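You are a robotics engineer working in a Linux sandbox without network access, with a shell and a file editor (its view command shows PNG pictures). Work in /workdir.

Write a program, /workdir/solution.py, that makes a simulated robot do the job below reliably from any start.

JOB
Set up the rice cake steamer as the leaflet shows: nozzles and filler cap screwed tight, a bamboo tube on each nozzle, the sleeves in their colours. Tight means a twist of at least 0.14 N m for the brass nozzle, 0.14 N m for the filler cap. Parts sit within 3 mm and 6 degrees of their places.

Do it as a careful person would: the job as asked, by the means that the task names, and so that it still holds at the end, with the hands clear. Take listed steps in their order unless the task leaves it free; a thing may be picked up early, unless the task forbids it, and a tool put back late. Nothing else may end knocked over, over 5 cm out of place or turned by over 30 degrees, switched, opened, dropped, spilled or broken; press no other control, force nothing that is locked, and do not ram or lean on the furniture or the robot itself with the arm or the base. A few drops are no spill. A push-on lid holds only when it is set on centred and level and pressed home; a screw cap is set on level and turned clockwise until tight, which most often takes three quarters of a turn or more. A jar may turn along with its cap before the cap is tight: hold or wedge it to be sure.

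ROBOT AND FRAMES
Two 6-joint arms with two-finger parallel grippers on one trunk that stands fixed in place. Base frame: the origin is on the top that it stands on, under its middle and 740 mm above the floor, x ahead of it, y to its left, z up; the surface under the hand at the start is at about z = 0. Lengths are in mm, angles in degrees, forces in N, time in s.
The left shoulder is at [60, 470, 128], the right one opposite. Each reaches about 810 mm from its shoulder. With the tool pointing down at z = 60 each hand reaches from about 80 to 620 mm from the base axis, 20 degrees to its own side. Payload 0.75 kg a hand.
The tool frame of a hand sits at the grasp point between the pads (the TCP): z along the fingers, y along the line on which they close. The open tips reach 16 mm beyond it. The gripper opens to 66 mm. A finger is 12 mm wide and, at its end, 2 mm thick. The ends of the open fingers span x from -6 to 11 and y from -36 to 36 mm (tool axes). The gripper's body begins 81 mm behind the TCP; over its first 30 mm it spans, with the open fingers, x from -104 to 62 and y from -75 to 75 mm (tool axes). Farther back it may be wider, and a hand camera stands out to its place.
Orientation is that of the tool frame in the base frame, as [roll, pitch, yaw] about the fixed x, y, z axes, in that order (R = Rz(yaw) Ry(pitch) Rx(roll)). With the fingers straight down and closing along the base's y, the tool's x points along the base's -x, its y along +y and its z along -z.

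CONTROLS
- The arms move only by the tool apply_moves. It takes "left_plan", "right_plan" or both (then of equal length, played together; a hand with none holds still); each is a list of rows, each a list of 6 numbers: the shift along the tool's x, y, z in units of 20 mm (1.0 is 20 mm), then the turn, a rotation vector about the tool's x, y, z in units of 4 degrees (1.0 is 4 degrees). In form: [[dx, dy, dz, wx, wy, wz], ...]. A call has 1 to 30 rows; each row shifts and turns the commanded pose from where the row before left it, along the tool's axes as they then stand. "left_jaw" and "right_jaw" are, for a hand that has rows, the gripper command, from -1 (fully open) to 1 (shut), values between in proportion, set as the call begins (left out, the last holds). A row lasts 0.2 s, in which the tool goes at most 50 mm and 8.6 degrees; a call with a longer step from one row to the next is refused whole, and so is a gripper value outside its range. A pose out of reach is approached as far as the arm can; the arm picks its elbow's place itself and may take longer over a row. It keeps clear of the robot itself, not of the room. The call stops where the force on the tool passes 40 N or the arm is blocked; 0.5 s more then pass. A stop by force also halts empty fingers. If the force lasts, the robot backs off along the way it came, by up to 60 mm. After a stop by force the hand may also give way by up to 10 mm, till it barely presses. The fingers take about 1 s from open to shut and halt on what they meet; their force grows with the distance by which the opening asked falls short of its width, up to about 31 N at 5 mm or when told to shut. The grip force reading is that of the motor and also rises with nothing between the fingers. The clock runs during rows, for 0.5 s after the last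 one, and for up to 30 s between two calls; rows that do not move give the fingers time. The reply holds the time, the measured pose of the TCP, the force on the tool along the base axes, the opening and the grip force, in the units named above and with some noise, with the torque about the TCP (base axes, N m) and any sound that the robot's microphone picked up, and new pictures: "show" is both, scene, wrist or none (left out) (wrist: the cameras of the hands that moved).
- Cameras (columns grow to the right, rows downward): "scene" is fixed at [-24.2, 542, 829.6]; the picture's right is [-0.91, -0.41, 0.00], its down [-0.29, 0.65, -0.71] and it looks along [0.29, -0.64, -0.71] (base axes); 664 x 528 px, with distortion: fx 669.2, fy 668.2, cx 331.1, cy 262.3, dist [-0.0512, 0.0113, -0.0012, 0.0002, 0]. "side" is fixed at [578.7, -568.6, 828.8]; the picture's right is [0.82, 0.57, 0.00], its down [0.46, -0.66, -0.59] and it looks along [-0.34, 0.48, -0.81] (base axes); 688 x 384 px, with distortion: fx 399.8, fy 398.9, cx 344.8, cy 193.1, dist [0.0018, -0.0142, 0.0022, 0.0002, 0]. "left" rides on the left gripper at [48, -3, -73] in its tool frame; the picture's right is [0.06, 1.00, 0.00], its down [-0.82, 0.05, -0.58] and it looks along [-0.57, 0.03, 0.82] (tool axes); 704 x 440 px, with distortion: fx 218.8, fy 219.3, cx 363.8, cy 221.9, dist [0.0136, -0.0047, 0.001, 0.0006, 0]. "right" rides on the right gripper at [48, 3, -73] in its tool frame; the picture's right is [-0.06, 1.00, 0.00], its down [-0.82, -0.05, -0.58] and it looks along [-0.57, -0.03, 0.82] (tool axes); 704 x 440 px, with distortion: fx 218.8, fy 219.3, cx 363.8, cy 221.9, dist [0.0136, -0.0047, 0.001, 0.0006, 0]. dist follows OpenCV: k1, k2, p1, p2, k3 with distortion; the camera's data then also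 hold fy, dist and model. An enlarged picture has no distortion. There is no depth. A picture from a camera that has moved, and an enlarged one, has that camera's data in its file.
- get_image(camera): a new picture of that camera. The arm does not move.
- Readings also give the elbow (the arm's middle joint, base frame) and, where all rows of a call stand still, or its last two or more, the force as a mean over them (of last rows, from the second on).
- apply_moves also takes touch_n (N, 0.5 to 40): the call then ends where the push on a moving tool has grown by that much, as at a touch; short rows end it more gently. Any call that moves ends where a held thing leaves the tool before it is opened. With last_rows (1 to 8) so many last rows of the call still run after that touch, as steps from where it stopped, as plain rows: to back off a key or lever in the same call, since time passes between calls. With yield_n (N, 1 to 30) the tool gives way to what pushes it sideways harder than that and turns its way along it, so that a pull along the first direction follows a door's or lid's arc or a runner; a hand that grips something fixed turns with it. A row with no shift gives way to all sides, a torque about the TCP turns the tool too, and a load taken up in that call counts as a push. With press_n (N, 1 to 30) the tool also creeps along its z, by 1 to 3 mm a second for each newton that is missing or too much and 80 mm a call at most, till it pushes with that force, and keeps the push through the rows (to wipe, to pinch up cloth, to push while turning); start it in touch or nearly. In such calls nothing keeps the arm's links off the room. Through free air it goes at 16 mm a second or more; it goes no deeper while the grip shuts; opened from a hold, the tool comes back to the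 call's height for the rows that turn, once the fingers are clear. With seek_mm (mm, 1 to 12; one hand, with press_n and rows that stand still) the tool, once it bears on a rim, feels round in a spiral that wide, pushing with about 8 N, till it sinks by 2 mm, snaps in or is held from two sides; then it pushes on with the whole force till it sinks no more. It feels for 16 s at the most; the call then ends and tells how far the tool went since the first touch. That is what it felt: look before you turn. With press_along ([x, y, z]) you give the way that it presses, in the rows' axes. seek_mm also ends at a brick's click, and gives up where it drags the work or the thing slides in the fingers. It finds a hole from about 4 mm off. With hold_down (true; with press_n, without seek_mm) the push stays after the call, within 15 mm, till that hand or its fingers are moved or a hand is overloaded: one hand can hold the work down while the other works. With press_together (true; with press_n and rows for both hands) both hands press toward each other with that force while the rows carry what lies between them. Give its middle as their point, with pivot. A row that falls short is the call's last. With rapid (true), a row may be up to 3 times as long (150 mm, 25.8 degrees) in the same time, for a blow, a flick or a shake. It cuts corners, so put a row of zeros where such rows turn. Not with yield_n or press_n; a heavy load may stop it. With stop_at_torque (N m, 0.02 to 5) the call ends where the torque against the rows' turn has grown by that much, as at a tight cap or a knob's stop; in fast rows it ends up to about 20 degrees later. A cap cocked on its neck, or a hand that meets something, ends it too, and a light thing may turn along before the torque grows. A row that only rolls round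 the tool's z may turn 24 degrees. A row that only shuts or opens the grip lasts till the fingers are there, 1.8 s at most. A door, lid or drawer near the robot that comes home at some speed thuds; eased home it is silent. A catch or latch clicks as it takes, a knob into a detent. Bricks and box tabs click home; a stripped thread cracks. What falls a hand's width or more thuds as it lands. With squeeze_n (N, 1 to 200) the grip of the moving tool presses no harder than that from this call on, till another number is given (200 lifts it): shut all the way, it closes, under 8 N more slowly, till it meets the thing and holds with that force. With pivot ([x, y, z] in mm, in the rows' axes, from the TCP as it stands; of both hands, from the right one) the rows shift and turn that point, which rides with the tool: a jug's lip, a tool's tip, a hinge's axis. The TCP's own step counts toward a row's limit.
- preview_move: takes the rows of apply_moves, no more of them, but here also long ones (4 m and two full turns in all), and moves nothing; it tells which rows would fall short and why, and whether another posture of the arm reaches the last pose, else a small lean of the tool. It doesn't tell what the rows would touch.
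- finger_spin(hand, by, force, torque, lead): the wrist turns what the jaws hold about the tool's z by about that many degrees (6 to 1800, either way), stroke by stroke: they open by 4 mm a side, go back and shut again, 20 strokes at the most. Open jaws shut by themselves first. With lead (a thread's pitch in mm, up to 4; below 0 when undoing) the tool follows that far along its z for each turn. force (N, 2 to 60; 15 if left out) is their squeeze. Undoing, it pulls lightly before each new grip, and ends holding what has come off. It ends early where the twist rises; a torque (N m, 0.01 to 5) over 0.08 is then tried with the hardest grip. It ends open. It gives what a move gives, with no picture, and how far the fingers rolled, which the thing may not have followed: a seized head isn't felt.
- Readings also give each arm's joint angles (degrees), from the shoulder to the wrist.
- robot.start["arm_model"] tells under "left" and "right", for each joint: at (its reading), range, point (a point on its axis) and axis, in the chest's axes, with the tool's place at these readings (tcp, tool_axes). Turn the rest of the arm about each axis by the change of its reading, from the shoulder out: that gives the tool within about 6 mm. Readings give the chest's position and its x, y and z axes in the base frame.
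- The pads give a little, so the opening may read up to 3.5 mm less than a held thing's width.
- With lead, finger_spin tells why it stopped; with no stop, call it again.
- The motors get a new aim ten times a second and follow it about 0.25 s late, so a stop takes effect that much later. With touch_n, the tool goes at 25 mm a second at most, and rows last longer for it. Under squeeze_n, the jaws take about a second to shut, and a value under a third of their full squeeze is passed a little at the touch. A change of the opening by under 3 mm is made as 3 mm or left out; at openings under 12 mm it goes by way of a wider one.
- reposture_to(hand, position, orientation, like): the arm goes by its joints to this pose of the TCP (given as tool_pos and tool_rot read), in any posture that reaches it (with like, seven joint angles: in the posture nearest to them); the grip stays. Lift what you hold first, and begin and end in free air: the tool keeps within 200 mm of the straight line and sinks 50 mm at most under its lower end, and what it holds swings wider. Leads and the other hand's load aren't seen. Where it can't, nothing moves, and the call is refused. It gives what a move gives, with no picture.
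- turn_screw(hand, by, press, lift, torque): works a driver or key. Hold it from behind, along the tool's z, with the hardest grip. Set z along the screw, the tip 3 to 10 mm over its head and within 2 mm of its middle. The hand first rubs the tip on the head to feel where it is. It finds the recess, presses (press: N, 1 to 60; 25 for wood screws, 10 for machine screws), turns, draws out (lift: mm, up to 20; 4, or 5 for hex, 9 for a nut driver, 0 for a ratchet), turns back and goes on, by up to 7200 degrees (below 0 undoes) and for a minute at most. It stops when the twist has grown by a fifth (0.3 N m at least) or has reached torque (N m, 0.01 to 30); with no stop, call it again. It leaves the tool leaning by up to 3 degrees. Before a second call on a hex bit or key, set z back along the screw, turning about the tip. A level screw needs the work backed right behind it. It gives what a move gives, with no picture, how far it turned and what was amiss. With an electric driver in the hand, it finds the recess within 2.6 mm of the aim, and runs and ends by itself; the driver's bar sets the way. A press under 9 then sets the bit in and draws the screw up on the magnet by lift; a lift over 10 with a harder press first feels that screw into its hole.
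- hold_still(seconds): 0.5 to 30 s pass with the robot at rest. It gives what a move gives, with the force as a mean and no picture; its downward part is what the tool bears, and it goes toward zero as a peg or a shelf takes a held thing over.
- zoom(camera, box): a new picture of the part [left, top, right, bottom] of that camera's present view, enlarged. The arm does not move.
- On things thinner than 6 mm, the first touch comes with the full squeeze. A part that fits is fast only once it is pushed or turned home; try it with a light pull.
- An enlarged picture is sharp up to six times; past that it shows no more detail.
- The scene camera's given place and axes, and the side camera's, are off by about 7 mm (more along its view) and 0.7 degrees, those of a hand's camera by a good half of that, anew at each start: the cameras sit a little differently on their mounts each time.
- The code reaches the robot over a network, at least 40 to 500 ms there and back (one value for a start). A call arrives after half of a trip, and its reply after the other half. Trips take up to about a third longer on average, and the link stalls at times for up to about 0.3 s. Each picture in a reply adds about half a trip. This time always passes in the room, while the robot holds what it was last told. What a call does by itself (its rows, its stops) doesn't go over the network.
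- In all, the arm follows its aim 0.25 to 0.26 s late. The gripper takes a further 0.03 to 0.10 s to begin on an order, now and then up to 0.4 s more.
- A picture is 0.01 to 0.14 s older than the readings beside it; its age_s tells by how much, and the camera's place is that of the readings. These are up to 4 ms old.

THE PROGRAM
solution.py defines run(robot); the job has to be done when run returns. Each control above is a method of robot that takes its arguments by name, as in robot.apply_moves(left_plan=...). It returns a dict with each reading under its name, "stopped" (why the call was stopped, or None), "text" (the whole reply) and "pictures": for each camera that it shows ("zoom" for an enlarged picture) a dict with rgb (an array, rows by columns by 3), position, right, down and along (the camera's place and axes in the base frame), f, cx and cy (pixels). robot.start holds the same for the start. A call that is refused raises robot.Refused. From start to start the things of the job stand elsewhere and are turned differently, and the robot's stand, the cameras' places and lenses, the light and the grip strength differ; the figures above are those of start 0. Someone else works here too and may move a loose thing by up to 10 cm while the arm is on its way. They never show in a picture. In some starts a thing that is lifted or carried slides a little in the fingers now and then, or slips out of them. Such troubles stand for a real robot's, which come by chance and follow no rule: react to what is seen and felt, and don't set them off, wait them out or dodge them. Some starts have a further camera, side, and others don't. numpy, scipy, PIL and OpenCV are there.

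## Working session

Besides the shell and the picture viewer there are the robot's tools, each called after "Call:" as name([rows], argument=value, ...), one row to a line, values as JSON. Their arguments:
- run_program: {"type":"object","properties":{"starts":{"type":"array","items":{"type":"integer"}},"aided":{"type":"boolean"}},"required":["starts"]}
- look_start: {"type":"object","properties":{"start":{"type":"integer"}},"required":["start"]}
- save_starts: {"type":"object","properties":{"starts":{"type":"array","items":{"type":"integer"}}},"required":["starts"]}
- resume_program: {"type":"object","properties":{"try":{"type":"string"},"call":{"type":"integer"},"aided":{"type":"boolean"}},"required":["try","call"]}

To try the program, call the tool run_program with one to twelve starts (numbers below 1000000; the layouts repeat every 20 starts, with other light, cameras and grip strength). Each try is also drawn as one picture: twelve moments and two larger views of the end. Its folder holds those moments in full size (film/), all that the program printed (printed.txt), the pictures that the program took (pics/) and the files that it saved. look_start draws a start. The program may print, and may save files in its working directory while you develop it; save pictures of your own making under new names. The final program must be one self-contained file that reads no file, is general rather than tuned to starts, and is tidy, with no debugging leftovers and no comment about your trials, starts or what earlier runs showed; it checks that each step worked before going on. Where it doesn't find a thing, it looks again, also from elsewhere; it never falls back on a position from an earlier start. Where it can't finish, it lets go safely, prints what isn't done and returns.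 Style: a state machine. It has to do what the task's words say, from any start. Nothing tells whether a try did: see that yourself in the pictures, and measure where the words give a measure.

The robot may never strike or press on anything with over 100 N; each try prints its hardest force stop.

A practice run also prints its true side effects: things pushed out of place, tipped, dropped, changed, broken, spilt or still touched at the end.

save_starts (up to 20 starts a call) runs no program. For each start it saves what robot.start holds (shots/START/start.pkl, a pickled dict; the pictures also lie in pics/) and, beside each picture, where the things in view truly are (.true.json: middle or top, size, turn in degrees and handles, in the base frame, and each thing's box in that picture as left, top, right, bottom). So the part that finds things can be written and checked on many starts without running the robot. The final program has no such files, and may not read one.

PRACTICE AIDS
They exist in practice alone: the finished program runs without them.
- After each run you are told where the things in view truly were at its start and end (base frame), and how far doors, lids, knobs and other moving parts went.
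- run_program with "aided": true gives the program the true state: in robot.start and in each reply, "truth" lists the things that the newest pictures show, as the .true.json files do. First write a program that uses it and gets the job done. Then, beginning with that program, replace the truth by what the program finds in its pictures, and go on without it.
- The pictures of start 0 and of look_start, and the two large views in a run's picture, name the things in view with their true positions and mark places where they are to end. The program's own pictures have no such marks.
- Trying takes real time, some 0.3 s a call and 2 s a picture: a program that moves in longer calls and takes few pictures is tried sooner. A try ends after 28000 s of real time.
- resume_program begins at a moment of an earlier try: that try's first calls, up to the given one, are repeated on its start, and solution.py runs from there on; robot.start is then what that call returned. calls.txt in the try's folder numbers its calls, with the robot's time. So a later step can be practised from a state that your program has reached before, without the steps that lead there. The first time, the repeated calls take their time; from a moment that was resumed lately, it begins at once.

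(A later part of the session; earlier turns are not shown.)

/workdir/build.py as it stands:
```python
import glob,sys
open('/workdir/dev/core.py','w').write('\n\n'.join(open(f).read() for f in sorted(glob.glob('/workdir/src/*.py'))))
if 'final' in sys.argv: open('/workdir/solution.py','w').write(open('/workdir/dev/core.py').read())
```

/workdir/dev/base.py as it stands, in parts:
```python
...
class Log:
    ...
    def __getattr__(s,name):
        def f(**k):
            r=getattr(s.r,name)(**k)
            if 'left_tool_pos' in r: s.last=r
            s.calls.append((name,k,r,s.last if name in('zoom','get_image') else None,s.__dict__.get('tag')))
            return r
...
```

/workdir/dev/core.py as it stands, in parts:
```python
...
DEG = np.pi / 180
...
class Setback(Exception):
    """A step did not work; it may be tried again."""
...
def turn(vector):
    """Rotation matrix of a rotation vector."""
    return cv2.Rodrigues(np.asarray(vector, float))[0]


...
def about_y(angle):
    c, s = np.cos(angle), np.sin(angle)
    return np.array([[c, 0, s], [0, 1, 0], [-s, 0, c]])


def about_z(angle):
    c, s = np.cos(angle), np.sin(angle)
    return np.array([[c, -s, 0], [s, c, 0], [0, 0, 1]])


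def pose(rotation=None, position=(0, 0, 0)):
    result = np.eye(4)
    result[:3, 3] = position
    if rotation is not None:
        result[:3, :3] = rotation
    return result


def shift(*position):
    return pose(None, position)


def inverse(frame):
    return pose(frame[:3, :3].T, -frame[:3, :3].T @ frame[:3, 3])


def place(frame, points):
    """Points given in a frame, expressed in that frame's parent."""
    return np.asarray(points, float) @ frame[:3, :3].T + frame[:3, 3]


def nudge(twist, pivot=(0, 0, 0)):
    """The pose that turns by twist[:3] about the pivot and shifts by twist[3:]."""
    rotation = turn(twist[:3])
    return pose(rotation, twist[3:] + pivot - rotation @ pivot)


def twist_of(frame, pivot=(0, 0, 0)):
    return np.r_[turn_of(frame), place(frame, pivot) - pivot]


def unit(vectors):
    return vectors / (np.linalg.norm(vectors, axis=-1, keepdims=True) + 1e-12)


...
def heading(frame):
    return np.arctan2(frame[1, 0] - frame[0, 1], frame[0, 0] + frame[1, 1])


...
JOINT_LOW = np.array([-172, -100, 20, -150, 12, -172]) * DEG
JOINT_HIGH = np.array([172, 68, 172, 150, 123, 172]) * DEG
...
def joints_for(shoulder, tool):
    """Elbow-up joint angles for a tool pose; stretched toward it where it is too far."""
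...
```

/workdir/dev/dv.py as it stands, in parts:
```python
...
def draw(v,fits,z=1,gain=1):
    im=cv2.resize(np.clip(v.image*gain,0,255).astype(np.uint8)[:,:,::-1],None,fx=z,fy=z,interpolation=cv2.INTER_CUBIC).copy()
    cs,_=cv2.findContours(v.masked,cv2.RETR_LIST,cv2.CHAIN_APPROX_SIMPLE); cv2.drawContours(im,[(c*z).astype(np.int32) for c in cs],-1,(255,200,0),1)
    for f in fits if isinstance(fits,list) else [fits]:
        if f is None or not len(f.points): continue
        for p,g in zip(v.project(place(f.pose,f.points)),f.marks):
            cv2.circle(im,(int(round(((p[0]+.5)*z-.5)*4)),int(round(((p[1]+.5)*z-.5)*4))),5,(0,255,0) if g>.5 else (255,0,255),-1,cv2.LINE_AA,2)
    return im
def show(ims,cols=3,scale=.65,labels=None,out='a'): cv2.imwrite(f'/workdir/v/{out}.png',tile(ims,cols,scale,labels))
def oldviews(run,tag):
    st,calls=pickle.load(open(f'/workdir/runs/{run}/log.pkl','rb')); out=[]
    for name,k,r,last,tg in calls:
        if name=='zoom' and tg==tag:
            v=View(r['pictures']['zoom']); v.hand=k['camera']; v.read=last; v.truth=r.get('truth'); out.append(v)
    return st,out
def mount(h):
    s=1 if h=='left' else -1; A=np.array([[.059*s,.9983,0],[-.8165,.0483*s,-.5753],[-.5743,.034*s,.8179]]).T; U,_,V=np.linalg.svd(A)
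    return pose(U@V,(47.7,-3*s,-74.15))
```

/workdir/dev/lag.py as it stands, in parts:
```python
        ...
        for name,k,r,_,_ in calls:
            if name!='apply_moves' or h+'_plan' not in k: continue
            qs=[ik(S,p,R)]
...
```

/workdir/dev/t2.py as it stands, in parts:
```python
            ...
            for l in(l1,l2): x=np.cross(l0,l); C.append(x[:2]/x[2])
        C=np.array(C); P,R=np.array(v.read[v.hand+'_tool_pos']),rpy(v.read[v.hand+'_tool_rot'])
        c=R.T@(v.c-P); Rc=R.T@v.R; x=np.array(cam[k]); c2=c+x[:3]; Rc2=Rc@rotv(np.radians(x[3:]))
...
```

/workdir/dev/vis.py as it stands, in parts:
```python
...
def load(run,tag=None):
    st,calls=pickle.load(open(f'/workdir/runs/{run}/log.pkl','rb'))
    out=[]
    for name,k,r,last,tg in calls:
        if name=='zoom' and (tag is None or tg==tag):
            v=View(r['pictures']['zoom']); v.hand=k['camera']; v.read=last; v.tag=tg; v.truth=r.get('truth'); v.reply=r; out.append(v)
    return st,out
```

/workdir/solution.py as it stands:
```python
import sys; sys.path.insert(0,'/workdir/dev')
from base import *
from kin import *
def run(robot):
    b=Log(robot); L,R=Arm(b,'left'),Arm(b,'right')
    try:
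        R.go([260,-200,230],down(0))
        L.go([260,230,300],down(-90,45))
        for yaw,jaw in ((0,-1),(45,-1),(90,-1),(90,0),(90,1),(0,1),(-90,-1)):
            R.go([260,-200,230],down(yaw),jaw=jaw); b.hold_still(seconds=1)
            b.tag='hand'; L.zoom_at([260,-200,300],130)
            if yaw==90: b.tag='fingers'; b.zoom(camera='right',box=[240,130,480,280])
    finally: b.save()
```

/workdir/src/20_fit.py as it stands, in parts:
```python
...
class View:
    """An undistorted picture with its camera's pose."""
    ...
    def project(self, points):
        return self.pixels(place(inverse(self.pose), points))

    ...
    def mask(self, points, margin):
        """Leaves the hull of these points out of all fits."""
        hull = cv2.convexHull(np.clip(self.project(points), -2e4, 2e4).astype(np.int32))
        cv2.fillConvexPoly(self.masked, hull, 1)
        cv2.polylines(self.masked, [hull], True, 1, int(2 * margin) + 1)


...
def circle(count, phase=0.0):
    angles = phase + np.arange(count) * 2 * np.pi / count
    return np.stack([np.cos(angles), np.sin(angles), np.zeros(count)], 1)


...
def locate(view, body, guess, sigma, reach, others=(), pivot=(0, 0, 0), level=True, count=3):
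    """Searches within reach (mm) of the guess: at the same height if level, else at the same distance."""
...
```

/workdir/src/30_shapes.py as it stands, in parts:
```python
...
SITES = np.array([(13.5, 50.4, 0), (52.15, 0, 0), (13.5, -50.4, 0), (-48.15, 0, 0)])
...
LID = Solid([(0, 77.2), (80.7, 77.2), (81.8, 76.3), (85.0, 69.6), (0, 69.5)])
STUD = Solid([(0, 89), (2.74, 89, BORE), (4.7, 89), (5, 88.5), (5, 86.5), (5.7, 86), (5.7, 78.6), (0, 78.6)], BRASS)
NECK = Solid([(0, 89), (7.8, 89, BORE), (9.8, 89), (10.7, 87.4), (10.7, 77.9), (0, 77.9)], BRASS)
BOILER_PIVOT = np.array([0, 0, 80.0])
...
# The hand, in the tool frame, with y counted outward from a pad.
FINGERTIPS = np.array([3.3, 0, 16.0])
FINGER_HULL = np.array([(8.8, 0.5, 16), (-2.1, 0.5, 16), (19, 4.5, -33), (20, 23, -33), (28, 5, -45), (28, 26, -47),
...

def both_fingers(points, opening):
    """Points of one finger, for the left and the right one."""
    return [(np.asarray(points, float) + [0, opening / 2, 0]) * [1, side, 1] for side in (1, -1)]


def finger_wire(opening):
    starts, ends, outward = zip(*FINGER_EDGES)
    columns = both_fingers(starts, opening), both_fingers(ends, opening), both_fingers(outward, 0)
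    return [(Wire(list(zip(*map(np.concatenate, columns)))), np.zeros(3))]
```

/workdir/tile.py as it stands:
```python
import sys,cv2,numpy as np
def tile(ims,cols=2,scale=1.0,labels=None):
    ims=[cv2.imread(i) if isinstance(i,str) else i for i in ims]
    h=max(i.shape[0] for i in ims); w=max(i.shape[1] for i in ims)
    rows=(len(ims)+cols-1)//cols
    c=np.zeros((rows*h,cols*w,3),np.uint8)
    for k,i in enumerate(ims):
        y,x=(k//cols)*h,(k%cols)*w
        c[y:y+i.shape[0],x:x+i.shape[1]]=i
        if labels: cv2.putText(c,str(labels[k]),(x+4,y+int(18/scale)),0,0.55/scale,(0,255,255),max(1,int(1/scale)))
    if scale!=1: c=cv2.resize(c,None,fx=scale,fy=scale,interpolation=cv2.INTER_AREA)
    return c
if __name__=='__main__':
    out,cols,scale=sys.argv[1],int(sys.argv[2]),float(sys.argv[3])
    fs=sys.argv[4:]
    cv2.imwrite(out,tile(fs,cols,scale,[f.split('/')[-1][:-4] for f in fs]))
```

View /workdir/v/a.png

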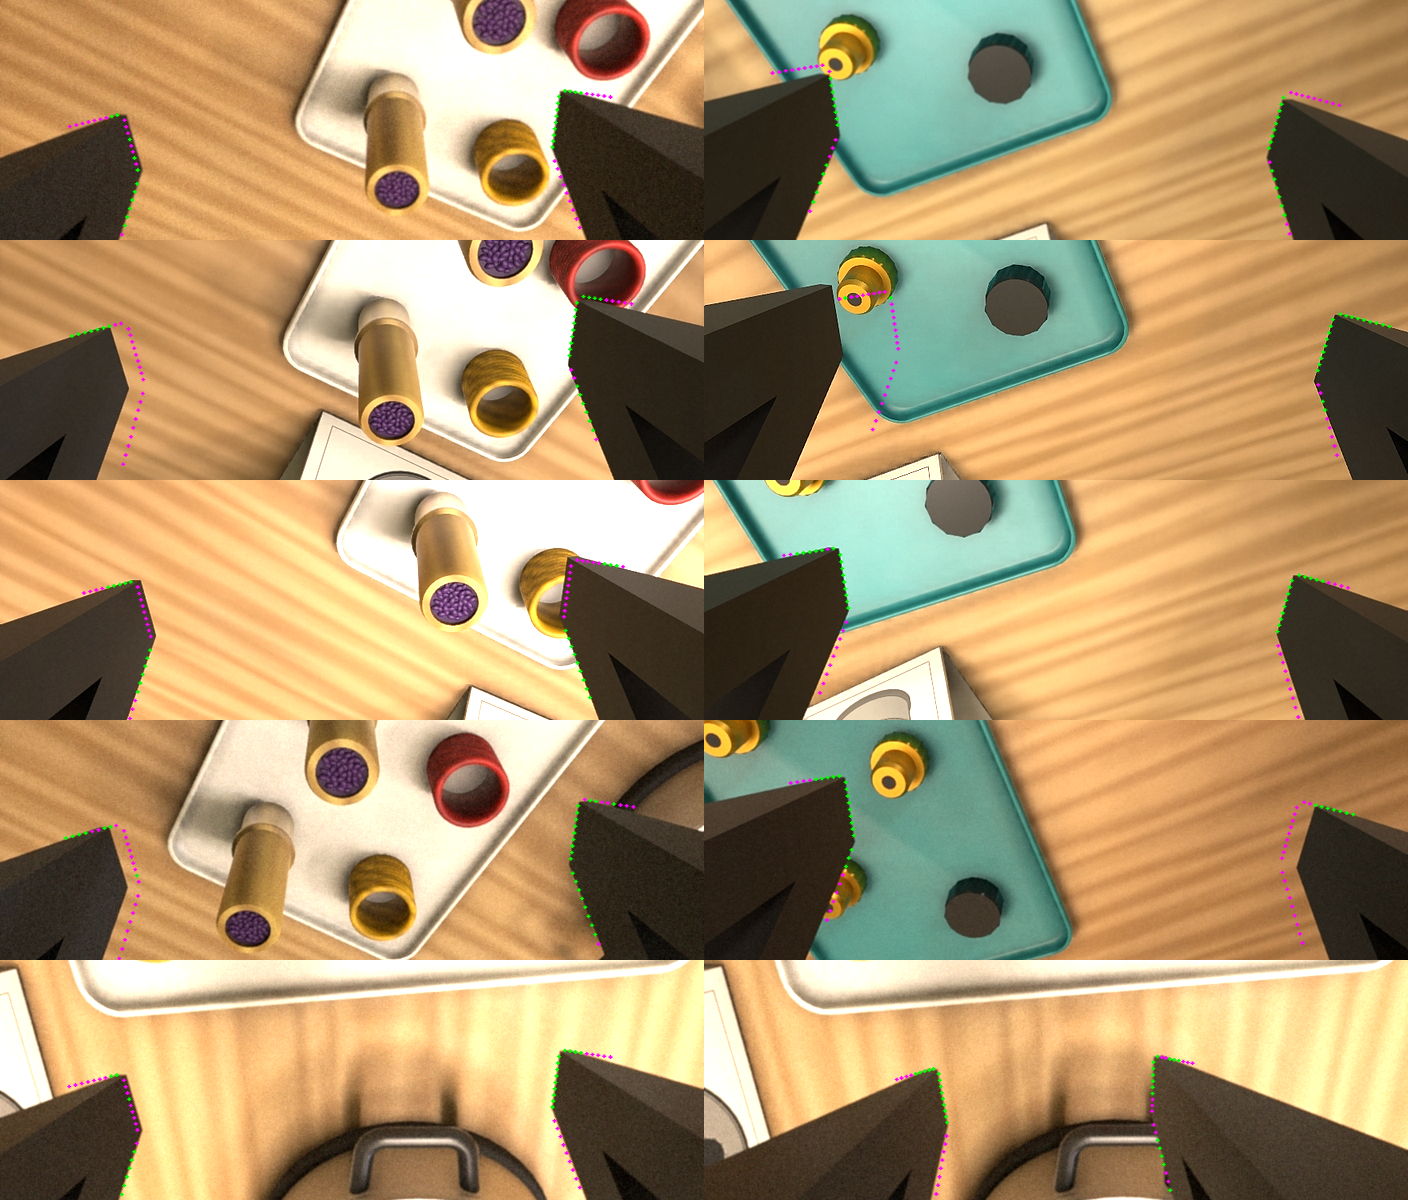

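```bash
cd /workdir && sed -i 's/^    D=\[\]$/    D=[]; View.shows=lambda s,p: np.ones(len(p),bool)/' dev/t1.py && python3 dev/t1.py
```

```text
[ 8.79 -1.61 -0.08 14.61  2.61  1.77] 0.2877961430496951
[ 8.82 -1.57 -0.1  14.57  2.6   1.8 ] 0.2775332177917962
[ 8.84 -1.56 -0.11 14.54  2.6   1.8 ] 0.27377274709602695
[ 8.8  -1.62 -0.06 14.68  2.57  1.78] 0.28862019095798264
[ 8.76 -1.68 -0.03 14.77  2.56  1.79] 0.2734312075194557
[[ 0.18  0.17 -0.01]
 [-0.06  0.48 -0.26]
 [-0.13 -0.37  0.18]
 [ 0.14  0.59  0.16]
 [-0.15 -0.25 -0.5 ]
 [ 0.12  0.45  0.1 ]
 [-0.07 -0.39  0.27]
 [-0.01  0.59  0.02]]
3r 0.9934787524410521 [-0.09  0.48 -0.25]
3l 0.8246442796021748 [0.16 0.19 0.23]
9r 0.8695457860431106 [0.08 0.59 0.25]
9l 0.8461793692987082 [-0.08 -0.36  0.2 ]
17r 0.8422945682509023 [0.   0.43 0.02]
17l 0.9795190156097886 [-0.14 -0.24 -0.48]
6r 0.9183498382920938 [-0.04  0.58  0.06]
6l 0.787440267077706 [ 0.09 -0.34  0.28]
3r 0.9904990732542595 [-0.09  0.47 -0.27]
3r 0.712396519239716 [ 0.04  0.54 -0.46]
```

```bash
cd /workdir && python3 - <<'E'
s=open('src/30_shapes.py').read()
old=s[s.index("FINGERTIPS ="):s.index("def both_fingers")]
new='''FINGERTIPS = np.array([3.5, 0, 14.7])
FINGER_HULL = np.array([(8.8, 0, 14.7), (-1.7, 0, 14.7), (19, 4.5, -33), (19, 23, -33), (28, 5, -45), (28, 26, -47),
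                        (-27, 5, -47), (-27, 26, -47), (-22, 23, -33)])
FINGER_EDGES = [((8.8, 0, 14.7), (-1.7, 0, 14.7), (0, -1, 0)), ((8.8, 0, 14.7), (11.4, 6, 1.7), (1, 0, 0.3)),
                ((-1.7, 0, 14.7), (-7.8, 1.8, -0.3), (0, -1, 0))]
# Spheres (x, y, z, radius) that fill a finger and the rest of the hand.
FINGER_SPHERES = np.array([(3.5, 1, 10, 5), (-3, 4, 0, 5), (6, 4, 0, 5), (-8, 8, -12, 7), (8, 8, -12, 7),
                           (-13, 12, -25, 9), (10, 12, -25, 9), (-16, 15, -43, 12), (16, 15, -45, 12),
                           (-9, 16, -62, 14), (9, 16, -62, 14)])
PALM_SPHERES = np.array([(x, y, -86, 17) for x in (-10, 10) for y in (-62, -37, -12, 12, 37, 62)]
                        + [(52, 0, -81, 12), (32, 0, -87, 10), (-90, 8, -115, 27), (-90, -8, -115, 27),
                           (-55, 0, -125, 18), (-8, 0, -122, 36), (0, 0, -165, 38), (0, 0, -200, 42)])


'''
open('src/30_shapes.py','w').write(s.replace(old,new))
E
cat > src/40_arm.py <<'E'
# ---------------------------------------------------------------- the arms

FULL_OPENING = 66.0
JOINT_PLAY = np.array([0.25, 0.6, 0.6, 0.25, 0.4, 0.3]) * DEG   # friction leaves a joint this far behind its aim


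class Link:
    """Makes the calls to the robot and keeps its newest readings."""

    def __init__(self, robot):
        self.robot, self.readings = robot, robot.start

    def call(self, control, **arguments):
        try:
            reply = getattr(self.robot, control)(**arguments)
        except self.robot.Refused as refusal:
            raise Setback(f"{control} was refused: {refusal}") from None
        if "left_tool_pos" in reply:
            self.readings = reply
        return reply


class Arm:
    """One arm. Joint angles are as the motors read them; poses are true ones, by the calibrated errors."""

    def __init__(self, link, name):
        self.link, self.name = link, name
        self.side = 1 if name == "left" else -1
        self.shoulder = np.array([60.0, 470.0 * self.side, 128.0])
        right, along = unit(np.array([(0.059 * self.side, 0.9983, 0), (-0.5743, 0.034 * self.side, 0.8179)]))
        down = unit(np.cross(along, right))
        self.mount = pose(np.array([np.cross(down, along), down, along]).T, (47.7, -3.0 * self.side, -74.15))
        self.lens = link.robot.start["pictures"][name]
        self.errors = np.zeros(15)      # joint offsets, twist of the camera on its mount, shift of the base
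        self.aim = self.joints          # where the motors were last told to go
        self.held = None

    def reading(self, name):
        return self.link.readings[f"{self.name}_{name}"]

    @property
    def opening(self):
        return self.reading("opening")

    @property
    def joints(self):
        roll, pitch, yaw = np.radians(self.reading("tool_rot"))
        tool = pose(about_z(yaw) @ about_y(pitch) @ turn([roll, 0, 0]), self.reading("tool_pos"))
        return joints_for(self.shoulder, tool)

    @property
    def tool(self):
        return self.chain(self.joints)[0]

    @property
    def eye(self):
        """The camera's pose in the tool frame."""
        return nudge(self.errors[6:12], self.mount[:3, 3]) @ self.mount

    def chain(self, joints):
        return chain(self.shoulder + self.errors[12:], joints + self.errors[:6])

    def solve(self, tool):
        """Joint angles that put the tool at this pose, or None."""
        joints = joints_for(self.shoulder + self.errors[12:], tool) - self.errors[:6]
        return joints if (joints > JOINT_LOW).all() and (joints < JOINT_HIGH).all() else None

    def spheres(self, joints, opening):
        """Spheres that fill the hand, what it holds and the forearm."""
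        tool, points, _ = self.chain(joints)
        centres = [*both_fingers(FINGER_SPHERES[:, :3], opening), PALM_SPHERES[:, :3]]
        radii = [FINGER_SPHERES[:, 3], FINGER_SPHERES[:, 3], PALM_SPHERES[:, 3]]
        forearm = np.c_[np.linspace(points[3], points[2], 6)[1:], np.full(5, 42.0)]
        return np.r_[np.c_[place(tool, np.concatenate(centres)), np.concatenate(radii)], forearm]

    def picture(self, target=None, radius=0.0):
        """A picture from the hand's camera, enlarged to show this radius around the target."""
        width, height = self.lens["rgb"].shape[1::-1]
        if target is None:
            return self.view_of(self.link.call("get_image", camera=self.name)["pictures"][self.name])
        local = place(inverse(self.tool @ self.eye), target)
        depth = max(local[2], 20.0)
        rows = np.clip(self.lens["f"] * radius * np.linalg.norm(local) / depth ** 2, height / 12, height / 2)
        half = np.array([rows * width / height, rows])
        middle = np.array([self.lens["cx"], self.lens["cy"]]) + self.lens["f"] * local[:2] / depth
        middle = np.clip(middle, half, [width, height] - half)
        box = [int(round(edge)) for edge in np.r_[middle - half, middle + half]]
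        return self.view_of(self.link.call("zoom", camera=self.name, box=box)["pictures"]["zoom"])

    def view_of(self, picture):
        view = View(picture)
        view.joints = joints_for(self.shoulder, view.pose @ inverse(self.mount))
        view.tool = self.chain(view.joints)[0]
        view.pose = view.tool @ self.eye
        for finger in both_fingers(FINGER_HULL, self.opening):
            view.mask(place(view.tool, finger), 2 + view.f / 100)
        return view

    def play(self, aims, pace=1.0, opening=None, **options):
        """Takes the motors' aim through these joint angles. Gives the last reply."""
        rows, before = [], chain(self.shoulder, self.aim)[0]
        for start, end in zip([self.aim, *aims], aims):
            samples = [chain(self.shoulder, joints)[0] for joints in np.linspace(start, end, 7)]
            steps = np.array([twist_of(inverse(a) @ b) for a, b in zip(samples, samples[1:])]) * 6
            longest = max(np.linalg.norm(steps[:, 3:], axis=1).max() / 44,
                          np.linalg.norm(steps[:, :3], axis=1).max() / (8 * DEG))
            for joints in np.linspace(start, end, int(longest / pace) + 2)[1:]:
                after = chain(self.shoulder, joints)[0]
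                rows.append((twist_of(inverse(before) @ after), joints))
                before = after
        for first in range(0, len(rows), 30):
            twists, reached = zip(*rows[first:first + 30])
            reply = self.send(twists, opening, **options)
            if reply["stopped"]:
                break
            self.aim = reached[-1]
        return reply

    def send(self, twists, opening=None, **options):
        """One call with a row for each twist, in tool axes."""
        options[f"{self.name}_plan"] = [[*map(float, twist[3:] / 20), *map(float, twist[:3] / (4 * DEG))]
                                        for twist in twists]
        if opening is not None:
            options[f"{self.name}_jaw"] = float(np.clip(1 - 2 * opening / FULL_OPENING, -1, 1))
        reply = self.link.call("apply_moves", **options)
        if reply["stopped"]:
            self.aim = self.joints
        return reply

    def set_jaws(self, opening, **options):
        return self.send([np.zeros(6)], opening, **options)


class Calibration:
    """Estimates both arms' errors and the boiler's place from all sightings of the boiler and of the fingertips."""

    SPREAD = np.r_[np.array([1, 1, 1, 2.5, 3, 3]) * DEG, np.full(3, 0.4 * DEG), np.full(3, 5.0), np.full(3, 1.5)]
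    FLOOR = np.diag(np.r_[np.full(3, 0.08 * DEG), np.full(3, 0.3)] ** 2)

    def __init__(self, arms):
        self.arms = arms
        self.places = []        # (yaw, x, y) of the boiler, one for each time that it was found elsewhere
        self.sightings = []     # (arm, joints, boiler's pose in the camera, covariance, index of the place)
        self.fingertips = []    # (arm, their middle in the camera's frame)
        self.covariance = np.diag(np.tile(self.SPREAD, 2) ** 2)

    def boiler(self, index=-1):
        yaw, x, y = self.places[index]
        return pose(about_z(yaw), (x, y, 0))

    def slopes(self, arm, joints, index):
        """How the boiler's seen twist, less its own, changes with each unknown."""
        tool, points, axes = arm.chain(joints)
        pivot = place(self.boiler(index), BOILER_PIVOT)
        axes = np.r_[axes, tool[:3, :3].T]
        points = np.r_[points, [place(tool, arm.mount[:3, 3])] * 3]
        slopes = np.zeros((6, 30 + 3 * len(self.places)))
        first, last = 15 * self.arms.index(arm), 30 + 3 * index
        slopes[:, first:first + 9] = np.c_[axes, np.cross(axes, pivot - points)].T
        slopes[3:, first + 9:first + 15] = np.c_[tool[:3, :3], np.eye(3)]
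        slopes[2:5, last:last + 3] = -np.eye(3)
        return slopes

    def mismatch(self, sighting):
        arm, joints, local, _, index = sighting
        seen = arm.chain(joints)[0] @ arm.eye @ local
        return twist_of(seen @ inverse(self.boiler(index)), place(self.boiler(index), BOILER_PIVOT))

    def doubt(self, arm, joints):
        """Covariance of where the boiler will appear from this posture."""
        slopes = self.slopes(arm, joints, len(self.places) - 1)
        return slopes @ self.covariance @ slopes.T + self.FLOOR

    def add_place(self, frame):
        self.places.append(np.r_[heading(frame), frame[:2, 3]])
        self.covariance = np.pad(self.covariance, (0, 3))
        self.covariance[-3:, -3:] = np.diag([0.2, 30, 30]) ** 2

    def add_sighting(self, arm, view, fit):
        """Takes a fit of the boiler in, unless it contradicts the others."""
        axes = np.kron(np.eye(2), fit.pose[:3, :3])
        noise = axes @ np.linalg.inv(fit.information + 1e-6 * np.eye(6)) @ axes.T + self.FLOOR
        sighting = (arm, view.joints, inverse(view.pose) @ fit.pose, noise, len(self.places) - 1)
        error = self.mismatch(sighting)
        if error @ np.linalg.solve(noise + self.doubt(arm, view.joints), error) > 50:
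            return False
        self.sightings.append(sighting)
        self.update()
        return True

    def add_fingertips(self, arm, middle):
        self.fingertips.append((arm, middle))
        self.update()

    def update(self):
        for _ in range(4):
            prior = np.r_[np.tile(self.SPREAD, 2), np.tile([1.0, 300, 300], len(self.places))] ** -2.0
            normal = np.diag(prior)
            pull = prior * np.r_[self.arms[0].errors, self.arms[1].errors, np.zeros(3 * len(self.places))]
            terms = [(self.slopes(arm, joints, index), self.mismatch((arm, joints, local, noise, index)), noise)
                     for arm, joints, local, noise, index in self.sightings]
            for arm, middle in self.fingertips:
                slopes, first = np.zeros((3, len(prior))), 15 * self.arms.index(arm)
                lever = arm.eye[:3, :3] @ middle
                slopes[:, first + 6:first + 12] = np.c_[np.cross(np.eye(3), lever).T, np.eye(3)]
                terms.append((slopes, place(arm.eye, middle) - FINGERTIPS, 0.3 ** 2 * np.eye(3)))
            for slopes, error, noise in terms:
                weighted = slopes.T @ np.linalg.inv(noise)
                normal += weighted @ slopes
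                pull += weighted @ error
            self.covariance = np.linalg.inv(normal)
            step = self.covariance @ pull
            for arm, part in zip(self.arms, (step[:15], step[15:30])):
                arm.errors = arm.errors - part
            self.places = list(np.reshape(self.places, (-1, 3)) - step[30:].reshape(-1, 3))
E
python3 build.py; cat > dev/t1.py <<'E'
from dv import *
class R0: pass
body=[(LID,np.zeros(3))]+[(STUD,s) for s in SITES[:3]]+[(NECK,SITES[3])]
for run in ['005_start3','005_start9','005_start17','005_start6']:
    st,calls=pickle.load(open(f'/workdir/runs/{run}/log.pkl','rb')); r=R0(); r.start=st; L=Link(r); arms=[Arm(L,'left'),Arm(L,'right')]; C=Calibration(arms)
    tb=[t for t in st['truth'] if t['name']=='steamer boiler'][0]; C.add_place(pose(about_z((tb['yaw']+90)*DEG),[*tb['centre'][:2],0]))
    for arm in arms:
        for name,k,rep,last,tag in calls:
            if tag=='fingers' and k.get('camera')==arm.name:
                v=View(rep['pictures']['zoom']); v.pose=arm.mount
                f=max((locate(v,finger_wire(66),shift(*(arm.mount[:3,2]*d)),[.003]*3+[5]*3,13,pivot=FINGERTIPS,level=False,count=2) for d in (-10,-5,0,5,10)),key=lambda f:f.score)
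                print('fingers %.2f'%f.score,f.pose[:3,3]); C.add_fingertips(arm,place(inverse(arm.mount)@f.pose,FINGERTIPS))
        n=0; E=[]
        for name,k,rep,last,tag in calls:
            if tag=='boiler' and k.get('camera')==arm.name:
                L.readings=last; v=arm.view_of(rep['pictures']['zoom']); t0=time.time()
                sd=np.sqrt(np.diag(C.doubt(arm,v.joints)))
                f=locate(v,body,C.boiler(),[.1]*3+[20]*3,min(60,6+3*sd[3:].max()),pivot=BOILER_PIVOT,level=False,count=3 if sd[3:].max()>3 else 1)
                e=twist_of(inverse(C.boiler())@f.pose,BOILER_PIVOT); e[:3]/=DEG; sd[:3]/=DEG
                ok=f.score>.7 and C.add_sighting(arm,v,f) if n<6 else None; n+=1
                if n<=6: print(run,arm.name,'%.2f'%f.score,ok,e,sd,'%.1fs'%(time.time()-t0))
                else: E.append(np.r_[abs(e),f.score])
        print('  later views: median',np.median(E,0),'max',np.max(E,0)); print('  errors',arm.errors/np.r_[[DEG]*9,[1]*6])
E
python3 dev/t1.py
```

```text
fingers 0.98 [ 0.13 -1.95 -1.86]
005_start3 left 0.96 True [ 0.11  0.24 -0.21 -2.18  0.12 -0.35] [  3.23   2.61  57.39 300.7  300.76  11.28] 0.9s
005_start3 left 0.85 True [-0.42 -0.1   0.15  2.95 -2.28  3.6 ] [0.66 1.77 0.62 8.25 8.16 5.16] 0.8s
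005_start3 left 0.96 True [-0.14 -0.1  -0.14 -0.24 -0.36  0.14] [0.17 0.19 0.16 0.49 0.54 0.61] 0.6s
005_start3 left 0.92 True [ 0.21 -0.06  0.04  0.38  0.88  0.08] [0.12 0.13 0.15 0.49 0.6  0.48] 0.6s
005_start3 left 0.93 True [ 0.12 -0.05 -0.04  0.19  0.36 -0.12] [0.1  0.11 0.13 0.4  0.45 0.38] 0.6s
005_start3 left 0.95 True [ 0.   -0.09  0.07  0.21  0.29 -0.42] [0.11 0.12 0.1  0.4  0.41 0.4 ] 0.8s
  later views: median [0.08 0.05 0.04 0.22 0.19 0.26 0.94] max [0.18 0.29 0.25 0.57 0.58 0.75 0.97]
  errors [-0.   -0.16  0.24  0.53 -0.32  0.07  0.27  0.03 -0.02 -0.13  2.35  1.86 -0.    0.   -0.37]
fingers 0.99 [-3.2  -3.1   0.53]
005_start3 right 0.92 True [ 2.77  0.03 -1.18  0.42 11.35 18.09] [ 2.97  3.03  3.28 25.91 17.05 23.02] 0.9s
005_start3 right 0.93 True [ 0.26  0.14  0.09 -0.57 -0.69  1.47] [0.44 0.43 0.21 1.32 2.27 2.84] 0.7s
005_start3 right 0.94 True [ 0.1  -0.04 -0.07  0.24 -0.02 -0.02] [0.14 0.17 0.2  0.89 0.63 0.73] 0.6s
005_start3 right 0.90 True [-0.46 -0.2   0.02  0.08  0.06  0.23] [0.13 0.12 0.16 0.61 0.51 0.66] 0.6s
005_start3 right 0.86 True [ 0.15  0.02 -0.06  0.36  0.35  0.06] [0.11 0.12 0.13 0.58 0.47 0.6 ] 0.7s
005_start3 right 0.93 True [ 0.16  0.13  0.09 -0.13  0.24 -0.19] [0.1  0.11 0.11 0.37 0.41 0.37] 0.7s
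  later views: median [0.05 0.05 0.04 0.28 0.21 0.4  0.93] max [0.21 0.24 0.14 0.92 0.36 0.79 0.95]
  errors [ 0.31  0.29 -0.08 -1.87  1.72  0.01 -0.29  0.2  -0.02  2.99  2.55 -0.78  0.01  0.06 -0.47]
fingers 0.88 [ 7.22  1.43 -8.6 ]
005_start9 left 0.97 True [ -1.68   4.31  -1.87 -25.55  -2.14 -18.84] [  3.04   2.96  57.38 300.98 300.62  19.44] 1.0s
005_start9 left 0.97 True [ 0.06  0.11 -0.03  0.91  0.56 -0.12] [0.74 0.6  0.24 2.79 1.58 4.25] 1.1s
005_start9 left 0.94 True [-0.   -0.08  0.07  0.62 -0.11  0.3 ] [0.14 0.17 0.14 0.94 0.75 0.84] 0.9s
005_start9 left 0.96 True [-0.09 -0.03  0.06 -0.34 -0.    0.21] [0.12 0.11 0.13 0.72 0.44 0.59] 0.9s
005_start9 left 0.94 True [ 0.05  0.07  0.05 -0.18  0.26 -0.26] [0.1  0.1  0.11 0.42 0.4  0.45] 0.8s
005_start9 left 0.98 True [-0.07 -0.01 -0.06 -0.64 -0.23 -0.42] [0.1  0.1  0.11 0.43 0.4  0.55] 0.8s
  later views: median [0.07 0.06 0.04 0.22 0.41 0.28 0.97] max [0.19 0.25 0.13 0.91 1.02 1.48 0.98]
  errors [-0.    0.03 -0.04 -0.84 -4.75 -0.4  -0.17  0.28 -0.04 -7.49 -1.53  8.33 -0.    0.   -1.85]
fingers 0.89 [ 3.06 -2.4  -3.57]
005_start9 right 0.87 True [ -1.02   0.4   -0.75  -6.38 -11.18   4.21] [ 2.62  3.26  3.35 30.16 11.49 21.65] 0.7s
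005_start9 right 0.94 True [-0.01 -0.38  0.21 -0.44 -0.11 -4.52] [0.33 0.29 0.37 2.33 4.56 3.66] 0.9s
005_start9 right 0.94 True [-0.   -0.02  0.02 -0.42 -0.24 -0.11] [0.11 0.12 0.14 0.43 0.55 0.44] 0.6s
005_start9 right 0.97 True [ 0.15 -0.02 -0.06  0.91  1.24 -0.14] [0.19 0.18 0.13 1.06 1.34 0.98] 0.6s
005_start9 right 0.94 True [-0.03 -0.14 -0.12  0.19  0.13  0.23] [0.11 0.13 0.15 0.65 0.56 0.49] 0.8s
005_start9 right 0.95 True [-0.01 -0.09 -0.08 -0.23  0.39  0.07] [0.1  0.11 0.11 0.41 0.4  0.38] 0.7s
  later views: median [0.03 0.08 0.03 0.18 0.25 0.19 0.95] max [0.17 0.3  0.08 0.65 0.49 0.61 0.97]
  errors [-0.86 -0.31  0.42 -0.16 -0.68 -1.4  -0.56 -0.34 -0.06 -2.35  1.61  3.73  0.22 -1.73 -0.78]
fingers 0.96 [ 1.03 -0.57 -1.76]
005_start17 left 0.93 True [ -2.59  -2.37  -2.12  -5.48 -10.93  16.56] [  2.7    3.22  57.38 301.25 300.45  19.36] 0.6s
005_start17 left 0.92 True [ 0.05 -0.45  0.11  3.01  1.81 -0.75] [0.23 0.63 0.29 4.25 2.16 1.92] 0.5s
005_start17 left 0.92 True [ 0.04 -0.05  0.13  1.64 -0.69 -0.55] [0.2  0.16 0.14 0.81 1.07 2.28] 0.5s
005_start17 left 0.96 True [-0.03  0.07 -0.03 -0.32 -0.1  -0.14] [0.11 0.12 0.13 0.54 0.53 0.6 ] 0.5s
005_start17 left 0.97 True [ 0.09 -0.1   0.06  0.86  0.07 -0.18] [0.14 0.14 0.11 0.85 0.53 0.75] 0.6s
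005_start17 left 0.92 True [-0.02  0.05 -0.03 -0.09 -0.06  0.08] [0.1  0.1  0.1  0.39 0.4  0.39] 0.5s
  later views: median [0.03 0.02 0.03 0.19 0.19 0.16 0.96] max [0.07 0.09 0.08 0.64 0.5  0.38 0.98]
  errors [ 0.    0.26 -0.5   1.53  2.19 -3.27  0.32  0.26 -0.06 -1.32  0.95  1.56  0.    0.   -2.57]
fingers 0.96 [-2.24 -1.42  3.35]
005_start17 right 0.97 True [ 2.12  2.21 -2.94  2.49  7.53 13.17] [ 3.03  2.9   3.34 23.74 18.33 16.32] 0.7s
005_start17 right 0.95 True [ 0.39 -0.09  0.51 -2.07  1.89  0.88] [0.59 0.48 0.45 2.69 2.32 1.88] 0.6s
005_start17 right 0.98 True [ 0.02  0.03 -0.13  0.93 -0.25 -0.72] [0.15 0.23 0.24 1.05 0.56 0.52] 0.6s
005_start17 right 0.95 True [0.01 0.1  0.01 0.17 0.17 0.13] [0.11 0.11 0.11 0.44 0.43 0.57] 0.6s
005_start17 right 0.97 True [-0.01 -0.01 -0.02  0.16 -0.02 -0.01] [0.11 0.11 0.11 0.4  0.42 0.41] 0.6s
005_start17 right 0.96 True [-0.01  0.03  0.03  0.2   0.13 -0.07] [0.1  0.1  0.1  0.34 0.35 0.35] 0.5s
  later views: median [0.04 0.06 0.04 0.13 0.15 0.14 0.96] max [0.21 0.16 0.08 0.31 0.48 0.59 0.97]
  errors [ 0.97  0.24 -0.1  -2.36  0.35 -1.71  0.51  0.3  -0.04  1.68  2.32 -3.38 -0.11  0.78 -1.44]
fingers 0.86 [ 3.62  1.24 -3.92]
005_start6 left 0.95 True [ 0.85 -0.23  0.68  5.5   0.65  1.07] [  3.29   2.56  57.39 300.45 300.57  12.91] 0.6s
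005_start6 left 0.95 True [ 0.01 -0.14  0.13  0.99 -1.19 -0.71] [1.69 1.1  0.78 3.44 4.93 8.14] 0.6s
005_start6 left 0.89 True [ 0.12 -0.03  0.06 -0.47  0.68 -1.44] [0.35 0.25 0.18 1.24 2.48 2.24] 0.4s
005_start6 left 0.94 True [ 0.03  0.08  0.02 -0.37  0.41  0.35] [0.11 0.11 0.11 0.42 0.45 0.39] 0.4s
005_start6 left 0.95 True [-0.   -0.01  0.17  0.42 -0.97 -0.16] [0.11 0.1  0.1  0.39 0.42 0.37] 0.4s
005_start6 left 0.95 True [ 0.11  0.1   0.11 -0.28  0.11 -0.23] [0.1  0.11 0.13 0.52 0.44 0.4 ] 0.5s
  later views: median [0.06 0.04 0.03 0.19 0.14 0.18 0.94] max [0.1  0.11 0.06 0.54 0.51 0.64 0.97]
  errors [-0.    0.38 -0.25  0.58 -0.62 -0.12  0.17 -0.04  0.07 -3.56 -1.28  3.96 -0.    0.   -0.59]
fingers 0.92 [ 0.95 -2.5  -5.69]
005_start6 right 0.93 True [-1.35  0.35 -3.56  4.13 -5.74 -2.11] [ 2.9   2.96  3.4  24.27 19.52 10.98] 0.6s
005_start6 right 0.94 True [-0.04  0.28  0.02 -0.32  0.27 -0.8 ] [0.27 0.25 0.18 0.91 0.75 0.96] 0.5s
005_start6 right 0.95 True [-0.14  0.01  0.01  0.45 -0.93  0.91] [0.14 0.31 0.31 1.43 1.01 1.65] 0.4s
005_start6 right 0.96 True [ 0.2  -0.06 -0.11  0.04  0.04  1.21] [0.22 0.23 0.13 0.89 1.1  0.84] 0.4s
005_start6 right 0.95 True [ 0.22  0.07 -0.05 -0.47  0.13  0.15] [0.13 0.14 0.12 0.5  0.48 0.54] 0.4s
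005_start6 right 0.94 True [ 0.06 -0.    0.04  0.29 -0.26  0.27] [0.1  0.1  0.1  0.35 0.4  0.37] 0.4s
  later views: median [0.08 0.07 0.03 0.15 0.16 0.26 0.94] max [0.27 0.13 0.12 0.41 0.86 0.68 0.97]
  errors [-0.43  0.09  0.21  0.9  -0.37 -3.4  -0.17 -0.34 -0.1  -0.31  2.37  5.93  0.11 -0.47 -0.04]
```

```bash
cd /workdir && cat > dev/t1.py <<'E'
from dv import *
ims=[]
for s,c in ((0,'scene'),(0,'side'),(16,'scene'),(16,'side'),(7,'scene'),(7,'side')):
    st=pickle.load(open(f'shots/{s}/start.pkl','rb'))
    if c not in st['pictures']: continue
    v=View(st['pictures'][c]); im=draw(v,None,1,1.2)
    def poly(P,col): 
        if place(inverse(v.pose),P)[:,2].min()>10: cv2.polylines(im,[np.round(v.project(P)).astype(np.int32)],True,col,1)
    for z in(0,40): poly(circle(30)*50+[0,0,z],(0,255,0))
    for z in(100,200,300,400): poly(circle(30)*20+[0,0,z],(0,255,255))
    for y in(470,-470):
        poly(circle(30)*100+[60,y,0],(0,255,0)); poly(circle(30)*60+[60,y,80],(0,255,255)); poly(circle(30)*60+[60,y,150],(0,255,255))
    for y in(600,-600): poly(np.array([[-100,y,0],[700,y,0]]),(255,0,255))
    for x in(-100,700): poly(np.array([[x,-600,0],[x,600,0]]),(255,0,255))
    ims.append(im)
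show(ims,2,1)
E
python3 dev/t1.py
```

```text
(no output)
```

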